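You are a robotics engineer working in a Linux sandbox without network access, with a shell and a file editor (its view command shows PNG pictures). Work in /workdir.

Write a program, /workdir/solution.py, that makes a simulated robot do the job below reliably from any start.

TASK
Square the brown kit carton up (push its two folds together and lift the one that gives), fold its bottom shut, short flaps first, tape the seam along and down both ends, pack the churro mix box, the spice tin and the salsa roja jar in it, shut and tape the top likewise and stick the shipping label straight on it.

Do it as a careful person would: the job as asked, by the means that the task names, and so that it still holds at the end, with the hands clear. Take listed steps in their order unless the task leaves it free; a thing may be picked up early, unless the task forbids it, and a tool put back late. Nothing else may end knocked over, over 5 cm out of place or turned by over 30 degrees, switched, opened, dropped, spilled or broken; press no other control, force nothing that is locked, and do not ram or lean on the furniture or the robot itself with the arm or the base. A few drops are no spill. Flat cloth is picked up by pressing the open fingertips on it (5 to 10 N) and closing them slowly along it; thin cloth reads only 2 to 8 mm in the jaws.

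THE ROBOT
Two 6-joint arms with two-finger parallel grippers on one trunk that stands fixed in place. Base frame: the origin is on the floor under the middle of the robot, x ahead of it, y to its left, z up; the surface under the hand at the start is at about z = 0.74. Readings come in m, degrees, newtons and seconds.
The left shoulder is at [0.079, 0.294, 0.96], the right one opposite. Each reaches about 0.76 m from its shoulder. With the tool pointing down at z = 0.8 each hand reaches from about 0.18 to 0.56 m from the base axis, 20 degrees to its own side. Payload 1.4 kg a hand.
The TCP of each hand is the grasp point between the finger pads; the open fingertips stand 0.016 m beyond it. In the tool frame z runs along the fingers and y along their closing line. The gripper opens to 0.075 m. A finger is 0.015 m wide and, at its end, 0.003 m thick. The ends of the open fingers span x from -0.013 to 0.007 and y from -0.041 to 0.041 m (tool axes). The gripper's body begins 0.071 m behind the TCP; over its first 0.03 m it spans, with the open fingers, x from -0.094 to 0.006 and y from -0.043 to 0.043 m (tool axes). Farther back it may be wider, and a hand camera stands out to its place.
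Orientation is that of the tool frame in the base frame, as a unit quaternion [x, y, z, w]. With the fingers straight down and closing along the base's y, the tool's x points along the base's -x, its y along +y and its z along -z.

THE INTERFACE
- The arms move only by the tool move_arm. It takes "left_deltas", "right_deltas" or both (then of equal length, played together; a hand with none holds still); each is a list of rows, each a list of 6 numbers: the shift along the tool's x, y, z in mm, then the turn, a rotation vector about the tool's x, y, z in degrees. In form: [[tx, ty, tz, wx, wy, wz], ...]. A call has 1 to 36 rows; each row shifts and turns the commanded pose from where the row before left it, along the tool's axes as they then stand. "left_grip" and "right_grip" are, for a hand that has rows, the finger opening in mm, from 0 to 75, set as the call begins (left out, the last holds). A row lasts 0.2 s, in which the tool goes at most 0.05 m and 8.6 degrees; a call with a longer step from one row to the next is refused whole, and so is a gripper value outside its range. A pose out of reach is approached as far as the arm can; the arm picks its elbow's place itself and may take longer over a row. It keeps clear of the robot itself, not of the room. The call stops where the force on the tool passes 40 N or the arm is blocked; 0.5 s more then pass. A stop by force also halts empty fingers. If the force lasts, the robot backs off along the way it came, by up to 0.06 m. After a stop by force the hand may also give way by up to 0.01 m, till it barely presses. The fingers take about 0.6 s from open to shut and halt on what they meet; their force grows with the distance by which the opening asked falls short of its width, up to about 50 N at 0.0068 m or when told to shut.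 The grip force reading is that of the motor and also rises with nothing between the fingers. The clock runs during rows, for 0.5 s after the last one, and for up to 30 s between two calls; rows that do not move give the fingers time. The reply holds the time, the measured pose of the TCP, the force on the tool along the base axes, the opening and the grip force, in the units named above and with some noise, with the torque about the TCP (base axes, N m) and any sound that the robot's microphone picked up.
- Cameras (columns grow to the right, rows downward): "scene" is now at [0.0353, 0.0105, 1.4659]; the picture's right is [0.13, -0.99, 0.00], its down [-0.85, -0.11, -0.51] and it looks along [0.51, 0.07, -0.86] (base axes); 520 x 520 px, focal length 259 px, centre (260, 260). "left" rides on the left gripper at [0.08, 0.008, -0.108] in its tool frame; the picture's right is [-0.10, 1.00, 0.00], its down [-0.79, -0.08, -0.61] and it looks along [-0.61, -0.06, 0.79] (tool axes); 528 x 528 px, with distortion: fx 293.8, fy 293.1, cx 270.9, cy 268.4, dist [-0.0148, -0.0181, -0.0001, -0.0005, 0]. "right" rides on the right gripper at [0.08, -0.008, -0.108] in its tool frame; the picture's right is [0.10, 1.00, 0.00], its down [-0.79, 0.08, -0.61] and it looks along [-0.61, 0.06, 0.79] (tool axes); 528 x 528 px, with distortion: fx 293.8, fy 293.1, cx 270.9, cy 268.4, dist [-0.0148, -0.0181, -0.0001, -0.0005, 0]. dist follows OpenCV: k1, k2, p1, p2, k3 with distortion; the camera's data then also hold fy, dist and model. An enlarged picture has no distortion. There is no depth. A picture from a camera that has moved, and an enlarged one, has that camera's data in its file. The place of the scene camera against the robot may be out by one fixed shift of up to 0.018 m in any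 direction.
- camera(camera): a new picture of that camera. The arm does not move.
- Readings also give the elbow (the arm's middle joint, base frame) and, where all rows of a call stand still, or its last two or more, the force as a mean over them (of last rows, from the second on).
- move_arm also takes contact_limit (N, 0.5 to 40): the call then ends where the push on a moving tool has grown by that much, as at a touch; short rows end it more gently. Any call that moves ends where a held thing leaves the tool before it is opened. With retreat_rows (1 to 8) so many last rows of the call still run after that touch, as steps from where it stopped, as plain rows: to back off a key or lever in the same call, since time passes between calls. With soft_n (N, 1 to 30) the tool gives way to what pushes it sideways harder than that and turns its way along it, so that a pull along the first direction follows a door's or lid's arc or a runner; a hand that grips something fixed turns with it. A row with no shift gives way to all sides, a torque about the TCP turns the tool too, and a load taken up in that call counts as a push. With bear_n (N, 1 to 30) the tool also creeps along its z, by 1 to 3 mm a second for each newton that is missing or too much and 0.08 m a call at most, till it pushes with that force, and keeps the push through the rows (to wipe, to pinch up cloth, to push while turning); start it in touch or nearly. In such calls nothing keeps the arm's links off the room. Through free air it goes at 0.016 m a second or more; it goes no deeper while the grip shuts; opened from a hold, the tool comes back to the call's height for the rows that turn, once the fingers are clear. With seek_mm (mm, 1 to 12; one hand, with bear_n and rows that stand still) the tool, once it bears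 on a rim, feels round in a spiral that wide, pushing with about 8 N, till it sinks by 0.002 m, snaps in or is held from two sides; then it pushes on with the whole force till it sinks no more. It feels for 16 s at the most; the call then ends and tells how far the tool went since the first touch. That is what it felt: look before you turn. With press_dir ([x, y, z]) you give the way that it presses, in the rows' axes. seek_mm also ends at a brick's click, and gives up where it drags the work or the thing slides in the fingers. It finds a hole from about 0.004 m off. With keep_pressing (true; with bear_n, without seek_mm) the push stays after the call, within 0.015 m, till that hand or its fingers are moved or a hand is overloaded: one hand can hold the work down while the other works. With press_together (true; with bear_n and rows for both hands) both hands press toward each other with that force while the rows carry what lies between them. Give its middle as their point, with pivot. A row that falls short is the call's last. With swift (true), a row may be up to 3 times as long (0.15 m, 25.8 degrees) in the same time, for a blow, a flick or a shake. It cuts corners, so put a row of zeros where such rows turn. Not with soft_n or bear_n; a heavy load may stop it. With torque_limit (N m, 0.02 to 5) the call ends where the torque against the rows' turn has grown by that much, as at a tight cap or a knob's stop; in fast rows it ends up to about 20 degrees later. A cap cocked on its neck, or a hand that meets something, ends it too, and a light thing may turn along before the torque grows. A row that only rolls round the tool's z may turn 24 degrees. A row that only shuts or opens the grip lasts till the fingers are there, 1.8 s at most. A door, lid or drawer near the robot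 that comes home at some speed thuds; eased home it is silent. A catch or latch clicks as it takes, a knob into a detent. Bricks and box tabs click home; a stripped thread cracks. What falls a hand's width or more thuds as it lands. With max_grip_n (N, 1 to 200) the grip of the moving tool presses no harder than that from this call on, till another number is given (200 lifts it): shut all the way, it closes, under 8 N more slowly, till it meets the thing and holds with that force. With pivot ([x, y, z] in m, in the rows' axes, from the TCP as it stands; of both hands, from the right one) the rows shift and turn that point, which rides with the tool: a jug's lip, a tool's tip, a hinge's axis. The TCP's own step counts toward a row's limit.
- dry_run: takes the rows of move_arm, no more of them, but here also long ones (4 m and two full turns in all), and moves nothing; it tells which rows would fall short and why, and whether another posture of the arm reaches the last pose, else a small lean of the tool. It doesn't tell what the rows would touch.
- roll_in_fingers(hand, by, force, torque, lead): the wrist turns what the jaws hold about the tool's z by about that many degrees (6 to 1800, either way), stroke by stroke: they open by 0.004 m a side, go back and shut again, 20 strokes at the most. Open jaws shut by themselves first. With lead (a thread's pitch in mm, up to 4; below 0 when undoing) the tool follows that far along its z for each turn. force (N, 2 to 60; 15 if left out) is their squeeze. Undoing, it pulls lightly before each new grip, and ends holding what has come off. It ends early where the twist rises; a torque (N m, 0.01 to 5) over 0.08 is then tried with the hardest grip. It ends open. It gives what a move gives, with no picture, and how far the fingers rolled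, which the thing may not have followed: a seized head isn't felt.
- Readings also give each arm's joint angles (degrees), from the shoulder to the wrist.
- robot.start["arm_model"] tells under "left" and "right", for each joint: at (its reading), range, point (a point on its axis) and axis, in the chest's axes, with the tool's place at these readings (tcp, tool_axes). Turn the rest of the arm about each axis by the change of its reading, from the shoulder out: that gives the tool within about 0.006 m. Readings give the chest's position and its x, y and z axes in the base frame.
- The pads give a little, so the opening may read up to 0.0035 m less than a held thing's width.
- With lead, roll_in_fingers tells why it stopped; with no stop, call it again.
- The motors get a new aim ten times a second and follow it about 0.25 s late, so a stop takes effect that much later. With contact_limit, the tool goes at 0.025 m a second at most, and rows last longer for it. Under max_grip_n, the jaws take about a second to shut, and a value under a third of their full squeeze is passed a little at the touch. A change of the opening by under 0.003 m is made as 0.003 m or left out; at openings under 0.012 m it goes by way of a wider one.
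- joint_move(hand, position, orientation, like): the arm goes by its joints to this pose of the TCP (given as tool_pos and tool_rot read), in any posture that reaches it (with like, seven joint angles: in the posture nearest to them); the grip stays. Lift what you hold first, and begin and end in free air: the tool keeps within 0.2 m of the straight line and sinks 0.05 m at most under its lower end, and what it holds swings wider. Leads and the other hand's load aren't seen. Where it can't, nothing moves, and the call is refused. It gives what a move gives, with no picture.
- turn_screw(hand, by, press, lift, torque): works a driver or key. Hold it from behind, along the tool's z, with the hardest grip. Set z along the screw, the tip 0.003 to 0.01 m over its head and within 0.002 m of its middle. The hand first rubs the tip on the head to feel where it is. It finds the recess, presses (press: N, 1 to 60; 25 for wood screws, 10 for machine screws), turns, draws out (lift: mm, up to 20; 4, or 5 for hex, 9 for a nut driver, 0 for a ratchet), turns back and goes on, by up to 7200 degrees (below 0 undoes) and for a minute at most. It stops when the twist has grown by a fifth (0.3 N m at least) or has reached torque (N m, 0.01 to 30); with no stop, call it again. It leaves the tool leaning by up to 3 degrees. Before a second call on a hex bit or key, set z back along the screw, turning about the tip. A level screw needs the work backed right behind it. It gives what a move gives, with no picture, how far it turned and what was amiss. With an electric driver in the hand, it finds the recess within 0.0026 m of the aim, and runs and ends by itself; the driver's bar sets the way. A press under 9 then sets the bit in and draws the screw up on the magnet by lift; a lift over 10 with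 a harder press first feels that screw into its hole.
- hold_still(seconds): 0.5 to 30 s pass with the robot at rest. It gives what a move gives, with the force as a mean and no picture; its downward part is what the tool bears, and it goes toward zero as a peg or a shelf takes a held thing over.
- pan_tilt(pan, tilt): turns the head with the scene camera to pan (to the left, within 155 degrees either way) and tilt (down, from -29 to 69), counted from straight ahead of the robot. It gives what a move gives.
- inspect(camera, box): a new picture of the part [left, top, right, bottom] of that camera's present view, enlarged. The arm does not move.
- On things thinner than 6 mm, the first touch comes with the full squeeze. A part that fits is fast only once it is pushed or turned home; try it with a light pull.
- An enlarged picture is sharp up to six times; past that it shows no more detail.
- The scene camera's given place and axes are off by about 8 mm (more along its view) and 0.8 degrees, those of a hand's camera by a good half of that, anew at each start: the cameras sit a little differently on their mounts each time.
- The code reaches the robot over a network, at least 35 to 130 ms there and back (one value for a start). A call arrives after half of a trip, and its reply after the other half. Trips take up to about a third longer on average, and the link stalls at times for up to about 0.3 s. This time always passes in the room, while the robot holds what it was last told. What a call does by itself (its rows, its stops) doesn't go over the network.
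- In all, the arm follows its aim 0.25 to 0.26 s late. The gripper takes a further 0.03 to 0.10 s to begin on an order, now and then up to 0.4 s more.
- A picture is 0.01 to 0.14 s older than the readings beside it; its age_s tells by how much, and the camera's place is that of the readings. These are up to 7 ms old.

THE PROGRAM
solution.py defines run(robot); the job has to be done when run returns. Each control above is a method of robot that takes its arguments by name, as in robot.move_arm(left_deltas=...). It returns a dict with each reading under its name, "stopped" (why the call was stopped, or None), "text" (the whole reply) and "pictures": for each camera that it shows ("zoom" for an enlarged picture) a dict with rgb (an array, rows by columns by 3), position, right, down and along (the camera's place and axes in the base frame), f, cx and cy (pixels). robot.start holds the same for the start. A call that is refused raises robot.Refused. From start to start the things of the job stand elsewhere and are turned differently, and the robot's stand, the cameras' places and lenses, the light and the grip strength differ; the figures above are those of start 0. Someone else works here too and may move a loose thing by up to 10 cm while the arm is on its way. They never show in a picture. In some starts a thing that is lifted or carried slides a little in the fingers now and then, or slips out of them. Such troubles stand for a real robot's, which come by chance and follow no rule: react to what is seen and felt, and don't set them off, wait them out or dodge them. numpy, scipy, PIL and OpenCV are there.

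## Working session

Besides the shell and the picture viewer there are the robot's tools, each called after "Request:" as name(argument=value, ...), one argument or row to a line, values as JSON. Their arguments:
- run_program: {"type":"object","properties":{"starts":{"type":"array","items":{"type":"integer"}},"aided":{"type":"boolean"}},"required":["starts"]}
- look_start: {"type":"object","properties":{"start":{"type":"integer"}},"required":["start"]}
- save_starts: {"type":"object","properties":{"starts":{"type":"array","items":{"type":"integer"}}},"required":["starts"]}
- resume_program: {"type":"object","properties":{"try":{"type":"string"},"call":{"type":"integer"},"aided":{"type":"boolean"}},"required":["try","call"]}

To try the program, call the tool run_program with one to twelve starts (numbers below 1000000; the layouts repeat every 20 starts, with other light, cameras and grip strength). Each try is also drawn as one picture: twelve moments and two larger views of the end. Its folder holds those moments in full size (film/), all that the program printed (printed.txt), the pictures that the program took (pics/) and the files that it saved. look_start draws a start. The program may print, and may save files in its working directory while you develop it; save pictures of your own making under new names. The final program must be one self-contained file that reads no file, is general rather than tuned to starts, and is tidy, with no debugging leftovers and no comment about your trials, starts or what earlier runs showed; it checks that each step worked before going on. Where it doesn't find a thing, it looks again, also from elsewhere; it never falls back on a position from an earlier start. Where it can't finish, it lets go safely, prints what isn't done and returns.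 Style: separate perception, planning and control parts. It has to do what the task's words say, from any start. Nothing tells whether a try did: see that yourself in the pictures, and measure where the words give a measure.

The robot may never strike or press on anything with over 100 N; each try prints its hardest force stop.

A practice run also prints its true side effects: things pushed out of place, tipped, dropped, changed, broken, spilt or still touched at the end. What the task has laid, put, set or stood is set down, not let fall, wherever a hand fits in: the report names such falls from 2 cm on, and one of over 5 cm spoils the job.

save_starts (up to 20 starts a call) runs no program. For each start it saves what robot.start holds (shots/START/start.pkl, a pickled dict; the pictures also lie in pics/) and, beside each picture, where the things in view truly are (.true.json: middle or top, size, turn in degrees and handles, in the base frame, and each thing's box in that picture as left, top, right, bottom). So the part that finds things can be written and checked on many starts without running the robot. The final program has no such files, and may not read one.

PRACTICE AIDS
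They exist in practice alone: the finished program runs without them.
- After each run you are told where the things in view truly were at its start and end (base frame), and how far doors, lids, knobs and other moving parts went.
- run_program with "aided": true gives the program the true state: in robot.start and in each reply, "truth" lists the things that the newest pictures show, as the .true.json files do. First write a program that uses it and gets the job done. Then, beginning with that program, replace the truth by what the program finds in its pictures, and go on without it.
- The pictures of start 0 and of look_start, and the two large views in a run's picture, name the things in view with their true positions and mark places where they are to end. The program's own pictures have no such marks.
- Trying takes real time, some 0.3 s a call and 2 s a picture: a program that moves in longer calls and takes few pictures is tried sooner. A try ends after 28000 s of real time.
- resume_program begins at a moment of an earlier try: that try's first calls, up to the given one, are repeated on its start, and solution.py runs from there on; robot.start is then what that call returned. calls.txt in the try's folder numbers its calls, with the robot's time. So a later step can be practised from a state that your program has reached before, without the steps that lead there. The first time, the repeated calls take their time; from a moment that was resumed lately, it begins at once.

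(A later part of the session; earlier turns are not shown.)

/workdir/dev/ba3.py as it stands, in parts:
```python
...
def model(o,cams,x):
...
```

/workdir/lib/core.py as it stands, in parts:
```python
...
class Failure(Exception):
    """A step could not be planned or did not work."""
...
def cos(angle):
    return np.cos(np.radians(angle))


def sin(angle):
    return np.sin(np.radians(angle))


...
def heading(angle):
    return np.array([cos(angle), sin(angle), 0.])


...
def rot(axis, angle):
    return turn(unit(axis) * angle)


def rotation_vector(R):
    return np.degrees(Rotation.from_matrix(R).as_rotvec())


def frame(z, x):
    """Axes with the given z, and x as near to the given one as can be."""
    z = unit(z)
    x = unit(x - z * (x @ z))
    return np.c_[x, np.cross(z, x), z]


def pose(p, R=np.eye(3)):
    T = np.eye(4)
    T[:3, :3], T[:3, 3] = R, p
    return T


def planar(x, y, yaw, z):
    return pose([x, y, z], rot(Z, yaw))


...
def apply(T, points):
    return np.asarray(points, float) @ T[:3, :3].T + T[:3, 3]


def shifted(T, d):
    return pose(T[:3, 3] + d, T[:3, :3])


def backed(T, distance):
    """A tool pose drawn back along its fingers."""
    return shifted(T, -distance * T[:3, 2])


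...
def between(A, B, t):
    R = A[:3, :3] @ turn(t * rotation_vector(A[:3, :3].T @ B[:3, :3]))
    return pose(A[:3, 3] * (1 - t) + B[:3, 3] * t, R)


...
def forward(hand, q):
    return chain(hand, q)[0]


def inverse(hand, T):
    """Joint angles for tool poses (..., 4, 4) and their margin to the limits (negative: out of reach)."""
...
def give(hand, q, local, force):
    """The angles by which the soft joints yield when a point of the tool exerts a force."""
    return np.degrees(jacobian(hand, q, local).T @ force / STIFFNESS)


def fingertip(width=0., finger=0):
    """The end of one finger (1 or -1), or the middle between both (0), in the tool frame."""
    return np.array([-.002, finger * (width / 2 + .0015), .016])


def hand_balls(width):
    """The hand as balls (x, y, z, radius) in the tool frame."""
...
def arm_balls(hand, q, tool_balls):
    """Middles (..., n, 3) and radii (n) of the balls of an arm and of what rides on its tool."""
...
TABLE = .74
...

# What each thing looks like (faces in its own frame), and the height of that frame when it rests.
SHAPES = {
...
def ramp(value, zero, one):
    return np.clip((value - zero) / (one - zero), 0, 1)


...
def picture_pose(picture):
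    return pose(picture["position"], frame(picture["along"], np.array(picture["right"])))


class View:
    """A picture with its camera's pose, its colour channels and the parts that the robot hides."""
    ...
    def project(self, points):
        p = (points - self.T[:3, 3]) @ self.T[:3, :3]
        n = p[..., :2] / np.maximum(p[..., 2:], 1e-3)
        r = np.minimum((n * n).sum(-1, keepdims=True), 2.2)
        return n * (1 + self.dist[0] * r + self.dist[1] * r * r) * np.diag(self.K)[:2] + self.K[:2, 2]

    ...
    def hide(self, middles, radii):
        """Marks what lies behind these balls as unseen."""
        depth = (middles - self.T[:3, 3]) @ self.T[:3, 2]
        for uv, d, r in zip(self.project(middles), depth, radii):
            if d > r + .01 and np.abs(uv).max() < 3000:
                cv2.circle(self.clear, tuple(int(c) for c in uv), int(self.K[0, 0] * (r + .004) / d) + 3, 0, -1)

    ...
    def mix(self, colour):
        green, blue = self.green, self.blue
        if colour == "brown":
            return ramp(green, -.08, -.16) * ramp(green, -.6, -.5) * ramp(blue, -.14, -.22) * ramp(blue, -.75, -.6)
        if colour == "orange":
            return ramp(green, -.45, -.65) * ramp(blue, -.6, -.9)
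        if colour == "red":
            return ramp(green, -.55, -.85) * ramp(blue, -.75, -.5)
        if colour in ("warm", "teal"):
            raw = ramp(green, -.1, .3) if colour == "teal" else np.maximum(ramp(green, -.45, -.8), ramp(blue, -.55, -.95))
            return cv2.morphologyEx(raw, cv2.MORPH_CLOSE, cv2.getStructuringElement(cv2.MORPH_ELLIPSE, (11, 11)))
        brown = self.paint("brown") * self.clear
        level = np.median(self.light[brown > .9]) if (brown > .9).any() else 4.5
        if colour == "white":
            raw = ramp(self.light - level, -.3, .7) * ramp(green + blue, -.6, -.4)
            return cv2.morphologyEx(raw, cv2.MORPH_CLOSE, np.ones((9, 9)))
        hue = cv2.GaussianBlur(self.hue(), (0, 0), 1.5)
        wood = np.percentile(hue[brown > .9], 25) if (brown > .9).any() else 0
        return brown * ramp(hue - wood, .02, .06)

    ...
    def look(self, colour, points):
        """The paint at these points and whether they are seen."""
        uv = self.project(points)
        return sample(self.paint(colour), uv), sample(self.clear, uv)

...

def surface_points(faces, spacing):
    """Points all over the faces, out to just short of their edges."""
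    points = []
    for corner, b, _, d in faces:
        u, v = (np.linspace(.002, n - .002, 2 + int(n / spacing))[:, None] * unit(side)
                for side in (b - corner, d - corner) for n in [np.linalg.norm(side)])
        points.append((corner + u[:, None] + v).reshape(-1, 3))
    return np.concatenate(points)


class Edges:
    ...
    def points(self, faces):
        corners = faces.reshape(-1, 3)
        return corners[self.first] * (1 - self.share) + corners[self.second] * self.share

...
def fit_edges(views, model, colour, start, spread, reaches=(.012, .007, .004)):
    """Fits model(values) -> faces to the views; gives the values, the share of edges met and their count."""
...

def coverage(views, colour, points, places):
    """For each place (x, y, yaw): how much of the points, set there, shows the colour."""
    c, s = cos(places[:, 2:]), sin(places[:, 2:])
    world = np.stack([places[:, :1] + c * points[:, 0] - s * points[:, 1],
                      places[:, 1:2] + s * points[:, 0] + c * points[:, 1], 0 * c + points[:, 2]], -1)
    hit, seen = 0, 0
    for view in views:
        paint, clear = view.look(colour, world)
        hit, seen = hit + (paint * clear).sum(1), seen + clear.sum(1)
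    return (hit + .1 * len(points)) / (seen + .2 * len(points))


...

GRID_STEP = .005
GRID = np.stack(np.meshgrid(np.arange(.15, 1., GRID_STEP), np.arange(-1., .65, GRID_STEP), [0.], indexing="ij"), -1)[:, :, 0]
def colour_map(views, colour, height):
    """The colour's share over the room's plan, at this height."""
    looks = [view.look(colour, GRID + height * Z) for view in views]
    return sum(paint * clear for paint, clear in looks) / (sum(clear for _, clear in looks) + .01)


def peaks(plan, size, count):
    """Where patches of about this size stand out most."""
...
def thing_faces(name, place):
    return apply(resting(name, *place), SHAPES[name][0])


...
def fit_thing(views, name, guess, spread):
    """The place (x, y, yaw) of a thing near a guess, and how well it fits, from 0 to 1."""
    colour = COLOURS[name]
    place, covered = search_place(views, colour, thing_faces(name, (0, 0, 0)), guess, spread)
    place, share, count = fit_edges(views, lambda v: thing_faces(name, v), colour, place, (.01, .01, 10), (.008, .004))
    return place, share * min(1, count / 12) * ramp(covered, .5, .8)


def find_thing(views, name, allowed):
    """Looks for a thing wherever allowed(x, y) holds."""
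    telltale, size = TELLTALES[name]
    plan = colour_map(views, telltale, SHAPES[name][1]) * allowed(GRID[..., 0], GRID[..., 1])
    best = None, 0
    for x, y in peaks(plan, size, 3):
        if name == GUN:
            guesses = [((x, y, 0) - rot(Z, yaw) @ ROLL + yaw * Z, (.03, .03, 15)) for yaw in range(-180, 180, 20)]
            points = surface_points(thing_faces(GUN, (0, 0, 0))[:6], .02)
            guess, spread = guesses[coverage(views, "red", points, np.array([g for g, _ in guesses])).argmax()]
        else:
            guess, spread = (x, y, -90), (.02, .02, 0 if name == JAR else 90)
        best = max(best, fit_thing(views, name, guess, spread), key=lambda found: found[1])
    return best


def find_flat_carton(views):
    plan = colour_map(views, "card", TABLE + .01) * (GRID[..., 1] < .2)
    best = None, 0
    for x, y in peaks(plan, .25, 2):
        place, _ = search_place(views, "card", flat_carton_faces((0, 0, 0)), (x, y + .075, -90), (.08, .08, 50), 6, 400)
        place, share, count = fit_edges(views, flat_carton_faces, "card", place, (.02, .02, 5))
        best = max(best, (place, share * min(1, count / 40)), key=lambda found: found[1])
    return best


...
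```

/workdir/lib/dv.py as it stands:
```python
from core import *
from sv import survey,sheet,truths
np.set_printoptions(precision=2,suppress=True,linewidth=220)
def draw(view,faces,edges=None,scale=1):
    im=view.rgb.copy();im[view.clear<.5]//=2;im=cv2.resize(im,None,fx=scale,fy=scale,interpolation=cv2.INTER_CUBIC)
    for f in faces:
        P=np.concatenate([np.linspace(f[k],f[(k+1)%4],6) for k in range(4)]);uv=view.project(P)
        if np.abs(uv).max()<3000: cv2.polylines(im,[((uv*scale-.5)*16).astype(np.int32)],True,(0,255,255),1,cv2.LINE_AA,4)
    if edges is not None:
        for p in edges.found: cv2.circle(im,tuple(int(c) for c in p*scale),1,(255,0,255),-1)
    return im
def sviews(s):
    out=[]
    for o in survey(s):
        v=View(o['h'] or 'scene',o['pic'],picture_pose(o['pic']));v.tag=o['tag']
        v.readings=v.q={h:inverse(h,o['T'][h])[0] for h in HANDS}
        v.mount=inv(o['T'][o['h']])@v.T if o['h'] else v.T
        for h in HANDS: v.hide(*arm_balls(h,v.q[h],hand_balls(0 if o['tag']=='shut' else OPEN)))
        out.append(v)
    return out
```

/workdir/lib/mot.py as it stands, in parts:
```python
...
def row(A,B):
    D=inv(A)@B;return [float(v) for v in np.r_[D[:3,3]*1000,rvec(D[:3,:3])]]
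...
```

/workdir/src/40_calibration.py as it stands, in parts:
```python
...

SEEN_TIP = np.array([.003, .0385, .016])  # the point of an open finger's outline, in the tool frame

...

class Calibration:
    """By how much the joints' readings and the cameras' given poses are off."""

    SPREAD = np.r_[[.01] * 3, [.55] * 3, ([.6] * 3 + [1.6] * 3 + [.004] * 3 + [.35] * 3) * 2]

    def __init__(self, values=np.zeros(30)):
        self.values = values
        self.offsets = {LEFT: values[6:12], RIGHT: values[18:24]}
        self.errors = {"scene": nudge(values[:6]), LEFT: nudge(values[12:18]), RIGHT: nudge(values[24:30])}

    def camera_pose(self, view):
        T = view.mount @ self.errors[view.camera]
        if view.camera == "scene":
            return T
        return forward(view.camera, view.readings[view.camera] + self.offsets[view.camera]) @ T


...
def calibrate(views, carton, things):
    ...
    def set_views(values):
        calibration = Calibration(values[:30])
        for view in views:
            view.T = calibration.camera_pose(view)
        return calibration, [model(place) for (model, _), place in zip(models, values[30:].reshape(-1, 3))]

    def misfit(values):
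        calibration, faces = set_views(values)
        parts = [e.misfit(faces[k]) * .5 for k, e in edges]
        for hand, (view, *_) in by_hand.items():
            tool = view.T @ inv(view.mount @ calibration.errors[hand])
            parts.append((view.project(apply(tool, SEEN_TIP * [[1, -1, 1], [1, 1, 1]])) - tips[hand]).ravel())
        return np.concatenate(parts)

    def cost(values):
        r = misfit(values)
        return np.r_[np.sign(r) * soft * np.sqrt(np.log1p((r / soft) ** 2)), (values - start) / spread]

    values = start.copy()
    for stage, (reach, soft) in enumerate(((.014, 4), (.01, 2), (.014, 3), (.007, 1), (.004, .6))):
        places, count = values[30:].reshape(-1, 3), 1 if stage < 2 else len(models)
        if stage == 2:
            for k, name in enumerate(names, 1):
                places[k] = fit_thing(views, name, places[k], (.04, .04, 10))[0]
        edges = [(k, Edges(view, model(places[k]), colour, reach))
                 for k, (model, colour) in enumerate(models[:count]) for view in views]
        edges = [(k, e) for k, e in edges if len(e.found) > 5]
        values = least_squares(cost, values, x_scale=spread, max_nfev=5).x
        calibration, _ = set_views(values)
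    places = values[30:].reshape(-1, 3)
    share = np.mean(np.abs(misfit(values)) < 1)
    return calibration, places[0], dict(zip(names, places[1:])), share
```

```bash
cd /workdir; python - <<'E'
s=open('src/40_calibration.py').read()
s=s.replace("[.003, .0385, .016]","[.003, .0398, .016]")
a=s.index("    def misfit(values):");b=s.index("    values = start.copy()")
s=s[:a]+'''    def misfit(values):
        calibration, faces = set_views(values)
        off = []
        for hand, (view, *_) in by_hand.items():
            tool = view.T @ inv(view.mount @ calibration.errors[hand])
            off.append(view.project(apply(tool, SEEN_TIP * [[1, -1, 1], [1, 1, 1]])) - tips[hand])
        return np.concatenate([e.misfit(faces[k]) for k, e in edges]), np.ravel(off)

    def cost(values):
        on_edges, on_tips = misfit(values)
        return np.r_[.15 * softened(on_edges, soft), softened(on_tips, 4), (values - start) / spread]

'''+s[b:]
s=s.replace("((.014, 4), (.01, 2), (.014, 3), (.007, 1), (.004, .6))","((.014, 8), (.01, 4), (.014, 6), (.007, 2), (.004, 1.2))").replace("np.abs(misfit(values)) < 1)","np.abs(misfit(values)[0]) < 2)")
s=s.replace('''class Calibration:''','''def softened(misfit, scale):
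    """A misfit that counts less and less beyond the scale."""
    return np.sign(misfit) * scale * np.sqrt(np.log1p((misfit / scale) ** 2))


class Calibration:''')
open('src/40_calibration.py','w').write(s)
E
cat > src/50_room.py <<'E'


# ======================================================================================
# Planning: clearance and routes
# ======================================================================================

NO_BALLS = np.zeros((0, 4))
PEDESTAL = [(pose([0, 0, .9]), np.array([.06, .06, .6])), (pose([.03, .01, 1.5]), np.array([.09, .12, .09]))]


def solid(T, size, middle=(0, 0, 0)):
    """An obstacle: a pose and half sizes."""
    return T @ pose(middle), np.asarray(size) / 2


def sheets(faces):
    """Obstacles for boards with these faces."""
    solids = []
    for a, b, c, d in faces:
        axes = frame(np.cross(b - a, d - a), b - a)
        solids.append(solid(pose((a + c) / 2, axes), [np.linalg.norm(b - a), np.linalg.norm(d - a), BOARD]))
    return solids


def thing_solids(name, T):
    if name == GUN:
        return [solid(T, [.12, .022, .034]), solid(T, [.1, .1, .058], ROLL), solid(T, [.075, .06, .058], [.21, -.02, 0]),
                solid(T, [.07, .05, .01], [.06, .02, -.024])]
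    if name == LABEL:
        return [solid(T, LABEL_SIZE + [0, 0, .004])]
    return [solid(T, GOODS[name])]


def thing_balls(name, T):
    """A thing as balls, in the frame in which it has the pose T."""
    if name == GUN:
        balls = [(x, 0, 0, .017) for x in (-.045, -.015, .015, .045)]
        balls += [(*(ROLL + .03 * heading(a)), .028) for a in range(0, 360, 45)]
        balls += [(*(p + z * Z), .012) for p in (ROLLER, (.215, -.01, 0), (.195, -.02, 0)) for z in (-.017, 0, .017)]
    else:
        size = LABEL_SIZE + .004 if name == LABEL else GOODS[name]
        radius = size.min() / 2
        balls = [(*((size / 2 - radius) * [x, y, 0]), radius) for x in (-1, 0, 1) for y in (-1, 0, 1)]
    balls = np.array(balls)
    return np.c_[apply(T, balls[:, :3]), balls[:, 3]]


def clearance(middles, radii, solids):
    """The least distance between balls (..., n, 3) and obstacles."""
    least = np.full(middles.shape[:-2], 1.)
    for T, half in solids:
        over = np.abs((middles - T[:3, 3]) @ T[:3, :3]) - half
        distance = np.sqrt((np.maximum(over, 0) ** 2).sum(-1)) + np.minimum(over.max(-1), 0)
        least = np.minimum(least, (distance - radii).min(-1))
    return least


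def apart(first, second):
    """The least distance between two sets of balls."""
    (a, a_radii), (b, b_radii) = first, second
    square = (a * a).sum(-1)[..., :, None] + (b * b).sum(-1)[..., None, :] - 2 * a @ np.swapaxes(b, -1, -2)
    return (np.sqrt(np.maximum(square, 0)) - a_radii[:, None] - b_radii).min((-1, -2))


class Room:
    """The obstacles by name."""

    def __init__(self):
        self.solids = {"robot": PEDESTAL, "table": [solid(pose([.7, -.1, TABLE - .05]), [1.1, 2.2, .1])]}

    def without(self, *names):
        return [s for name, solids in self.solids.items() if name not in names for s in solids]


def ease(hand, poses, balls, solids):
    """For tool poses (..., 4, 4): the joints' margin and the clearance of the arm."""
    q, margin = inverse(hand, poses)
    clear = np.full(margin.shape, -1.)
    if (margin > 0).any():
        clear[margin > 0] = clearance(*arm_balls(hand, q[margin > 0], balls), solids)
    return margin, clear


def merit(hand, strokes, balls, solids, enough=.02):
    """For strokes (n, steps, 4, 4): positive where all steps are in reach and clear, 1 where they amply are."""
    strokes = np.asarray(strokes)
    result = np.minimum((inverse(hand, strokes)[1].min(-1) - 3) / 12, 1)
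    for part in np.array_split(np.flatnonzero(result > 0), 1 + len(result) * strokes.shape[1] // 2000):
        if len(part):
            result[part] = np.minimum(result[part], ease(hand, strokes[part], balls, solids)[1].min(-1) / enough)
    return result


def joint_line(hand, a, b, step=.02):
    """Joint angles from a to b, so close that no part of the arm jumps farther than the step."""
    travel = np.radians(np.abs(b - a)) @ [.5, .5, .4, .28, .22, .14]
    return np.linspace(a, b, 2 + int(travel / step))


def find_route(hand, start, goal, balls, solids, other):
    """Joint waypoints from start to goal that keep clear of the obstacles and of the other arm's balls."""
    def room(q):
        own = arm_balls(hand, q, balls)
        return np.minimum(clearance(*own, solids), apart(own, other) - .01)

    ends = np.array([start, goal])
    end_room, end_tools = room(ends), forward(hand, ends)

    def passable(q):
        away = np.linalg.norm(forward(hand, q)[:, None, :3, 3] - end_tools[:, :3, 3], axis=-1)
        return room(q) >= np.minimum((end_room - .003 + .15 * away).min(1), .025)

    if passable(joint_line(hand, start, goal)).all():
        return [start, goal]
    random = np.random.default_rng(0)
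    near = [shifted(backed(T, back), up * Z) for T in end_tools for back in (0, .05, .1) for up in (0, .05, .11, .2)]
    q, margin = inverse(hand, np.array(near))
    nodes = np.vstack([ends, q[margin > 1], rest_angles(hand)])
    blocked = set()
    for count in (30, 80, 150):
        mixes = start + (goal - start) * random.uniform(-.1, 1.1, (count, 6)) + random.normal(0, 1, (count, 6)) * [15, 20, 20, 25, 20, 20]
        mixes = np.clip(mixes, LIMITS[:, 0] + 3, LIMITS[:, 1] - 3)
        mixes = mixes[np.abs(inverse(hand, forward(hand, mixes))[0] - mixes).max(1) < .1]
        nodes = np.vstack([nodes, mixes[passable(mixes)]])
        cost = np.linalg.norm((nodes[:, None] - nodes) * [1.5, 1.5, 1.2, .8, .7, .5], axis=-1) + 15
        queue, done = [(cost[0, 1], 0., [0])], set()
        for _ in range(400):
            if not queue:
                break
            _, length, path = heapq.heappop(queue)
            last, leg = path[-1], tuple(path[-2:])
            if last in done or leg in blocked:
                continue
            if len(leg) == 2 and not passable(joint_line(hand, *nodes[list(leg)])).all():
                blocked.add(leg)
                continue
            if last == 1:
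                return list(nodes[path])
            done.add(last)
            for k in set(range(len(nodes))) - done:
                heapq.heappush(queue, (length + cost[last, k] + cost[k, 1] * (k != 1), length + cost[last, k], path + [k]))
    raise Failure(f"no clear way for the {hand} arm")


def rest_pose(hand):
    """Where a hand waits, out of the way and of the cameras' sight."""
    out = heading(55 * SIDE[hand])
    return pose([.06, .3 * SIDE[hand], 1.03] + .27 * out, frame(-Z + .15 * out, -out))


def rest_angles(hand):
    return inverse(hand, rest_pose(hand))[0]
E
cat > src/60_rig.py <<'E'


# ======================================================================================
# Control: the robot, moved in true (calibrated) poses
# ======================================================================================

ROW_TIME, ROW_SHIFT, ROW_TURN, ROWS_A_CALL = .2, .048, 8.2, 36


class Stopped(Failure):
    """The robot ended a move early."""


class Aim:
    """A tool pose, with the force that a point of the tool is to exert there."""

    def __init__(self, T, force=(0, 0, 0), at=fingertip()):
        self.T, self.force, self.at = T, np.array(force, float), at

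    def toward(self, other, t):
        return Aim(between(self.T, other.T, t), self.force * (1 - t) + other.force * t, other.at)


class Load:
    """What a hand carries: its name, its pose in the tool frame, its weight and where that acts."""

    def __init__(self, name, T, weight=0., middle=(0, 0, 0)):
        self.name, self.T, self.weight, self.middle = name, T, weight, apply(T, middle)


class Rig:
    def __init__(self, robot, room):
        self.robot, self.room, self.calibration = robot, room, Calibration()
        self.reply, self.read_poses, self.readings, self.widths = {}, {}, {}, {}
        self.read(robot.start)
        self.commanded = dict(self.read_poses)
        self.aims = {hand: Aim(self.tool(hand)) for hand in HANDS}
        self.openings = dict(self.widths)
        self.loads = {hand: None for hand in HANDS}
        self.scene = robot.start["pictures"]["scene"]

    def read(self, reply):
        self.reply = reply
        for hand in HANDS:
            self.read_poses[hand] = pose(reply[hand + "_tool_pos"], Rotation.from_quat(reply[hand + "_tool_rot"]).as_matrix())
            self.readings[hand] = np.delete(reply[hand + "_joint angles"], 2)
            exact = inverse(hand, self.read_poses[hand])[0]
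            if np.abs(exact - self.readings[hand]).max() < .5:
                self.readings[hand] = exact
            self.widths[hand] = reply[hand + "_gripper_width"]

    def angles(self, hand):
        return self.readings[hand] + self.calibration.offsets[hand]

    def tool(self, hand):
        return forward(hand, self.angles(hand))

    def balls(self, hand, width=None):
        load = self.loads[hand]
        carried = thing_balls(load.name, load.T) if load else NO_BALLS
        return np.vstack([hand_balls(self.widths[hand] if width is None else width), carried])

    def body(self, hand):
        return arm_balls(hand, self.angles(hand), self.balls(hand))

    def recalibrate(self, calibration):
        self.calibration = calibration
        self.aims = {hand: Aim(self.tool(hand)) for hand in HANDS}

    def command_for(self, hand, q, aim=None):
        """The pose to command so that the arm comes to rest at the true angles q."""
        ahead = q - self.calibration.offsets[hand]
        if self.loads[hand]:
            ahead = ahead + give(hand, q, self.loads[hand].middle, self.loads[hand].weight * Z)
        if aim is not None and aim.force.any():
            ahead = ahead + give(hand, q, aim.at, aim.force)
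        return forward(hand, np.clip(ahead, LIMITS[:, 0] + .5, LIMITS[:, 1] - .5))

    def send(self, commands, openings=None, **options):
        """Plays lists of commanded poses, one per row."""
        count = max(len(poses) for poses in commands.values())
        for first in range(0, count, ROWS_A_CALL):
            call = dict(options)
            for hand, poses in commands.items():
                rows = []
                for k in range(first, min(count, first + ROWS_A_CALL)):
                    target = poses[min(k, len(poses) - 1)]
                    step = inv(self.commanded[hand]) @ target
                    rows.append(np.r_[1000 * step[:3, 3], rotation_vector(step[:3, :3])].tolist())
                    self.commanded[hand] = target
                call[hand + "_deltas"] = rows
                if first == 0 and hand in (openings or {}):
                    self.openings[hand] = openings[hand]
                    call[hand + "_grip"] = 1000 * float(openings[hand])
            self.read(self.robot.move_arm(**call))
            if self.reply["stopped"]:
                for hand in commands:
                    self.commanded[hand], self.aims[hand] = self.read_poses[hand], Aim(self.tool(hand))
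                raise Stopped(self.reply["stopped"])

    def stroke(self, paths, speed=.12, turning=35, openings=None, wait=0., **options):
        """Takes the hands through their lists of aims or poses, in step and in straight lines."""
        paths = {hand: [a if isinstance(a, Aim) else Aim(a) for a in path] for hand, path in paths.items()}
        commands = {hand: [] for hand in paths}
        last, aims = dict(self.commanded), dict(self.aims)

        def command(hand, aim):
            q, margin = inverse(hand, aim.T)
            if margin < -15:
                raise Failure(f"a pose is out of the {hand} arm's reach")
            return self.command_for(hand, q, aim)

        for k in range(max(len(path) for path in paths.values())):
            goals = {hand: path[min(k, len(path) - 1)] for hand, path in paths.items()}
            ends = {hand: command(hand, aim) for hand, aim in goals.items()}
            spans = np.array([gap(last[hand], ends[hand]) for hand in paths]).max(0)
            count = max(1, int(np.ceil((spans / [speed, turning]).max() / ROW_TIME - .1)))
            for hand in paths:
                drift = inv(command(hand, aims[hand])) @ last[hand]
                for t in np.arange(1, count + 1) / count:
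                    commands[hand].append(command(hand, aims[hand].toward(goals[hand], t)) @ between(drift, np.eye(4), t))
            last.update(ends)
            aims.update(goals)
        self.aims = aims
        rest = round(wait / ROW_TIME)
        self.send(self.paced({hand: poses + poses[-1:] * rest for hand, poses in commands.items()}), openings, **options)

    def paced(self, commands, factor=1):
        """Splits the rows that are too long."""
        result = {hand: [] for hand in commands}
        last = dict(self.commanded)
        for poses in zip(*commands.values()):
            spans = np.array([gap(last[hand], T) for hand, T in zip(commands, poses)]).max(0)
            count = int((spans / [ROW_SHIFT, ROW_TURN]).max() / factor) + 1
            for hand, T in zip(commands, poses):
                result[hand] += [between(last[hand], T, (k + 1) / count) for k in range(count)]
                last[hand] = T
        return result

    def grip(self, openings, wait=.4, **options):
        self.send({hand: [self.commanded[hand]] * max(1, round(wait / ROW_TIME)) for hand in openings}, openings, **options)

    def pause(self, seconds):
        while seconds > .4:
            self.read(self.robot.hold_still(seconds=min(seconds, 30.)))
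            seconds -= 30

    def travel(self, goals, openings=None, ignoring=()):
        """Brings the hands to their poses through free air, together where they can."""
        openings = openings or {}
        solids = self.room.without(*ignoring)
        balls = {hand: self.balls(hand, max(self.widths[hand], openings.get(hand, 0))) for hand in HANDS}
        targets = {}
        for hand, T in goals.items():
            targets[hand], margin = inverse(hand, T)
            if margin < 0:
                raise Failure(f"a pose is out of the {hand} arm's reach")
        for order in itertools.permutations(goals):
            at, routes = {hand: self.angles(hand) for hand in HANDS}, {}
            try:
                for hand in order:
                    other = arm_balls(OTHER[hand], at[OTHER[hand]], balls[OTHER[hand]])
                    routes[hand] = find_route(hand, at[hand], targets[hand], balls[hand], solids, other)
                    at[hand] = targets[hand]
                break
            except Failure:
                if order[-1] == next(iter(goals)):
                    raise
        pace = 1 if any(self.loads[hand] for hand in goals) else 2
        rows = {hand: self.timed(hand, route, pace) for hand, route in routes.items()}
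        if len(rows) == 2:
            first, second = order
            for delay in range(len(rows[first]) + 1):
                timing = {first: rows[first], second: rows[second][:1] * delay + rows[second]}
                count = max(len(q) for q in timing.values())
                timing = {hand: np.array(q + q[-1:] * (count - len(q))) for hand, q in timing.items()}
                if apart(*(arm_balls(hand, timing[hand], balls[hand]) for hand in HANDS)).min() > .03:
                    break
            rows = timing
        commands = {hand: [self.command_for(hand, q) for q in angles[1:]] for hand, angles in rows.items()}
        self.aims.update({hand: Aim(T) for hand, T in goals.items()})
        self.send(self.paced(commands, pace), openings, **({"swift": True} if pace > 1 else {}))

    @staticmethod
    def timed(hand, route, pace):
        """The joint angles at each row of a route, slower around its corners."""
        rows = [route[0]]
        for a, b in zip(route, route[1:]):
            tools = forward(hand, np.linspace(a, b, 9))
            span = max((np.array(gap(p, q)) / [ROW_SHIFT, ROW_TURN]).max() for p, q in zip(tools, tools[1:])) * 8.3
            steps = np.ones(int(span / pace) + 1 + (pace > 1))
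            steps[[0, -1]] = 1 / pace
            rows += [a + (b - a) * t for t in np.cumsum(steps) / steps.sum()]
        return rows

    def settle(self, *hands, within=.002):
        """Moves hands that stand in free air by what they still lack to their aims."""
        commands = {}
        for hand in hands:
            lack = self.aims[hand].T @ inv(self.tool(hand))
            distance, angle = gap(self.aims[hand].T, self.tool(hand))
            if distance > within or angle > 1.5:
                commands[hand] = [lack @ self.commanded[hand]]
        if commands:
            self.send(self.paced(commands))

    def view(self, camera, around=None):
        """A new view; the scene camera's is enlarged to the given points."""
        if around is None:
            picture = self.robot.camera(camera=camera)["pictures"][camera]
        else:
            whole = View("scene", self.scene, picture_pose(self.scene) @ self.calibration.errors["scene"])
            uv, size = whole.project(around), np.array(whole.rgb.shape[1::-1])
            low, high = np.clip(uv.min(0), 0, size - 60), np.clip(uv.max(0), 60, size)
            picture = self.robot.inspect(camera="scene", box=[int(c) for c in (*low, *high)])["pictures"]["zoom"]
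        view = View(camera, picture, picture_pose(picture))
        view.readings = dict(self.readings)
        view.mount = view.T if camera == "scene" else inv(self.read_poses[camera]) @ view.T
        view.T = self.calibration.camera_pose(view)
        for hand in HANDS:
            view.hide(*self.body(hand))
        if camera == "scene" and np.linalg.norm(view.T[:2, 3]) > .2:
            view.hide(np.linspace([0, 0, .6], [0, 0, 1.45], 30), np.full(30, .035))
            view.hide(np.array([[.03, y, 1.47] for y in (-.05, 0, .05)]), np.full(3, .06))
        return view
E
cat dev/e8.py; python - <<'E'
import pickle
for s in (4,5,12):
    d=pickle.load(open(f'/workdir/shots/{s}/start.pkl','rb'));print([k for k in d if 'left' not in k and 'right' not in k],d.get('head pan, tilt'),d['pictures']['scene']['position'])
E
```

```text
from mot import *
import time
def run(robot):
    g=Rig(robot);g.pic('scene')
    def geo():
        c=thing(g.truth,'brown kit carton');yaw=np.radians(c['yaw']);e=np.array([np.cos(yaw),np.sin(yaw),0]);a=np.cross(Z,e)
        O=np.array(c['centre']);O[2]=.74;return O,e,a
    def lw():
        for t in g.truth:
            if 'left wall' in t['name']: return t['now']
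            if 'back wall' in t['name']: return 180-t['now']
    O,e,a=geo();W=.007
    TIP={'left':np.array([-.003,-.002,.016]),'right':np.array([-.003,W/2+.002,.016])}
    def L(h,s,z,lean=45):
        lean*=SG[h];fw=15 if lean>0 else 0
        d=-Z*np.cos(np.radians(lean))+e*np.sin(np.radians(lean));R=rot(e,fw)@frame(d,x=-a)
        return pose(O+e*s+Z*z-R@TIP[h],R)
    def at(h): p=app(g.T[h],TIP[h])-O;return np.array([p@e,p[2]])
    def rep(tag): print(f"{tag} t={g.last['clock']} l={at('left')*1e3} r={at('right')*1e3} F={g.F['left']@e:.1f},{g.F['right']@e:.1f},{g.F['right'][2]:.1f} lw={lw()}")
    np.set_printoptions(precision=1)
    def arc(A,r=.15):
        t=np.radians(A);return L('right',.11+r*np.cos(t),.004+r*np.sin(t))
    base=g.cmd.copy();rep('start')
    for n in [1,1,2,4]:
        t0=time.time()
        for i in range(n): g.read(robot.hold_still(seconds=30))
        g.pic('scene');rep(f'held {n} real {time.time()-t0:.0f}')
        g.go(right=[arc(A,.165) for A in (100,85,70,60)],left=L('left',-.112,-.004),v=.1);rep('free')
        g.go(right=[arc(A,.158) for A in (70,85,100)]+[base['right']],left=[L('left',-.112,-.004),base['left']],v=.1);rep('again')
    g.go(right=[arc(A,.165) for A in (100,85,70,60)],left=L('left',-.112,-.004),v=.1);rep('free')
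    for i in range(3): g.read(robot.hold_still(seconds=30));g.pic('scene');rep('rest')
['stopped', 'text', 'clock', 'chest position', 'chest axes', 'head pan, tilt', 'pictures', 'arm_model'] [8.8, 59.6] [0.0344 0.0125 1.4654]
['stopped', 'text', 'clock', 'chest position', 'chest axes', 'pictures', 'arm_model'] None [0.182  0.8836 2.139 ]
['stopped', 'text', 'clock', 'chest position', 'chest axes', 'pictures', 'arm_model'] None [-0.9268  0.932   2.1864]
```

```bash
cd /workdir
python - <<'E'
s=open('src/30_vision.py').read()
a=s.index('def coverage');b=s.index('GRID_STEP =')
s=s[:a]+'''def coverage(views, colour, points, places, wanted=1):
    """For each place (x, y, yaw): how many of the points, set there, show the colour (or not, where not wanted)."""
    c, s = cos(places[:, 2:]), sin(places[:, 2:])
    world = np.stack([places[:, :1] + c * points[:, 0] - s * points[:, 1],
                      places[:, 1:2] + s * points[:, 0] + c * points[:, 1], 0 * c + points[:, 2]], -1)
    hit, seen = 0, 0
    for view in views:
        paint, clear = view.look(colour, world)
        hit, seen = hit + (np.where(wanted, paint, 1 - paint) * clear).sum(1), seen + clear.sum(1)
    return (hit + .1 * len(points)) / (seen + .2 * len(points))


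def search_place(views, colour, points, start, spread, wanted=1, rounds=5, count=250):
    """The place near start at which the points (given for place 0, 0, 0) cover the colour best."""
    random = np.random.default_rng(0)
    best, spread = np.array(start, float), np.array(spread, float)
    for _ in range(rounds):
        places = np.vstack([best, best + random.uniform(-1, 1, (count, 3)) * spread])
        scores = coverage(views, colour, points, places, wanted)
        best, spread = places[scores.argmax()], spread * .45
    return best, scores.max()


'''+s[b:]
s=s.replace('''def surface_points(faces, spacing):
    """Points all over the faces, out to just short of their edges."""
''','''def surface_points(faces):
    """Points all over the faces, out to just short of their edges."""
    spacing = np.sqrt(np.linalg.norm(np.cross(faces[:, 1] - faces[:, 0], faces[:, 3] - faces[:, 0]), axis=1).sum() / 100)
''')
s=s.replace('''        if colour == "orange":''','''        if colour == "wood":
            return self.paint("brown") * ramp(green, -.17, -.23)
        if colour == "orange":''')
open('src/30_vision.py','w').write(s)
s=open('src/35_find.py').read()
s=s.replace("colour, thing_faces(name, (0, 0, 0)), guess","colour, surface_points(thing_faces(name, (0, 0, 0))), guess").replace("[:6], .02)","[:6])")
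a=s.index('def find_flat_carton')
s=s[:a]+'''def fit_carton(views, model, guess, spread):
    """Fits model(x, y, yaw, ...) -> faces near a guess; gives the values and how well they fit."""
    guess = np.array(guess, float)
    points = surface_points(model(np.r_[0, 0, 0, guess[3:]]))
    guess[:3], covered = search_place(views, "card", points, guess[:3], spread[:3], count=350)
    values, share, count = fit_edges(views, model, "card", guess, np.r_[.02, .02, 6, spread[3:]], (.016, .01, .006, .004))
    return values, share * min(1, count / 60) * ramp(covered, .3, .6)


def find_flat_carton(views):
    plan = colour_map(views, "card", TABLE + .01) * (GRID[..., 1] < .2)
    fits = [fit_carton(views, flat_carton_faces, (x, y + .075, -90), (.08, .08, 50)) for x, y in peaks(plan, .25, 2)]
    return max(fits, key=lambda found: found[1], default=(None, 0))


def find_table(views):
    """The table top's front, left and right edge."""
    wood = colour_map(views, "wood", TABLE) > .5
    rows, columns = np.flatnonzero(wood.sum(1) > .3 / GRID_STEP), np.flatnonzero(wood.sum(0) > .15 / GRID_STEP)
    if not len(rows) or not len(columns):
        raise Failure("the table is not to be seen")
    return GRID[rows[0], 0, 0], GRID[0, columns[-1], 1], GRID[0, columns[0], 1]


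def find_leaflet(views, behind):
    """The place of the foot of the leaflet that leans behind the given point; x runs along the foot."""
    xs, half = np.linspace(-1, 1, 25), LEAFLET_SIZE[0] / 2
    sheet = [(x * (half - .005), h * sin(LEAFLET_LEAN), TABLE + h * cos(LEAFLET_LEAN)) for x in xs for h in (.006, .015, .03)]
    table = [(x * half, -d, TABLE) for x in xs for d in (.006, .018)]
    table += [(side * (half + d), y, TABLE) for side in (-1, 1) for d in (.01, .025, .04) for y in (0, .01, .02)]
    wanted = np.arange(len(sheet) + len(table)) < len(sheet)
    return search_place(views, "white", np.array(sheet + table), (behind[0] + .3, behind[1], -90), (.17, .25, 30),
                        wanted, 6, 1500)
'''
open('src/35_find.py','w').write(s)
s=open('src/20_things.py').read()
s=s.replace("# What each thing","LEAFLET_SIZE, LEAFLET_LEAN = (.42, .3), 15\n\n# What each thing")
open('src/20_things.py','w').write(s)
E
./mk.sh; cat > /tmp/a.py <<'E'
import sys;sys.path.insert(0,'/workdir/dev')
from c1 import *
pins=pickle.load(open('dev/pins.pkl','rb'));ims=[];W={}
for s in range(12):
    V=sviews(s);cal=Calibration(pins[s][:30])
    for v in V:v.T=cal.camera_pose(v)
    c=pins[s][30:33];p,sc=find_leaflet(V[:1]+V[4:6]+V[13:15],c);t=find_table(V[:1]+V[4:6]+V[13:15]);print(s,p,round(sc,2),np.array(t));W[s]=(p,t)
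    F=lambda v:apply(planar(*v[:3],TABLE)@pose([0,0,0],rot(X,90-v[3])),np.array([[[-v[4]/2,0,0],[v[4]/2,0,0],[v[4]/2,v[5],0],[-v[4]/2,v[5],0]]]))
    if s in(0,5,6,8):ims+=[draw(V[0],F([*p,15,.42,.3])),draw(V[19],F([*p,15,.42,.3]))]
sheet(ims,'m.png',4,330);pickle.dump(W,open('dev/leaf.pkl','wb'))
E
python /tmp/a.py
```

```text
0 [  0.66  -0.16 -83.59] 0.86 [ 0.22  0.5  -0.7 ]
1 [  0.67  -0.22 -96.97] 0.84 [ 0.31  0.42 -0.83]
2 [  0.74  -0.27 -88.24] 0.83 [ 0.31  0.35 -0.85]
3 [  0.67  -0.3  -94.44] 0.82 [ 0.22  0.35 -0.85]
4 [  0.68  -0.16 -82.19] 0.87 [ 0.22  0.5  -0.7 ]
5 [   0.85   -0.28 -102.74] 0.78 [ 0.36  0.31 -0.9 ]
6 [  0.85  -0.23 -81.96] 0.79 [ 0.36  0.36 -0.87]
7 [  0.74  -0.18 -87.25] 0.86 [ 0.27  0.44 -0.75]
8 [  0.68  -0.36 -94.75] 0.85 [ 0.27  0.26 -0.96]
9 [  0.78  -0.17 -83.65] 0.76 [ 0.27  0.35 -0.85]
10 [  0.74  -0.11 -76.28] 0.77 [ 0.22  0.45 -0.76]
11 [  0.81  -0.25 -95.56] 0.79 [ 0.31  0.3  -0.91]
```

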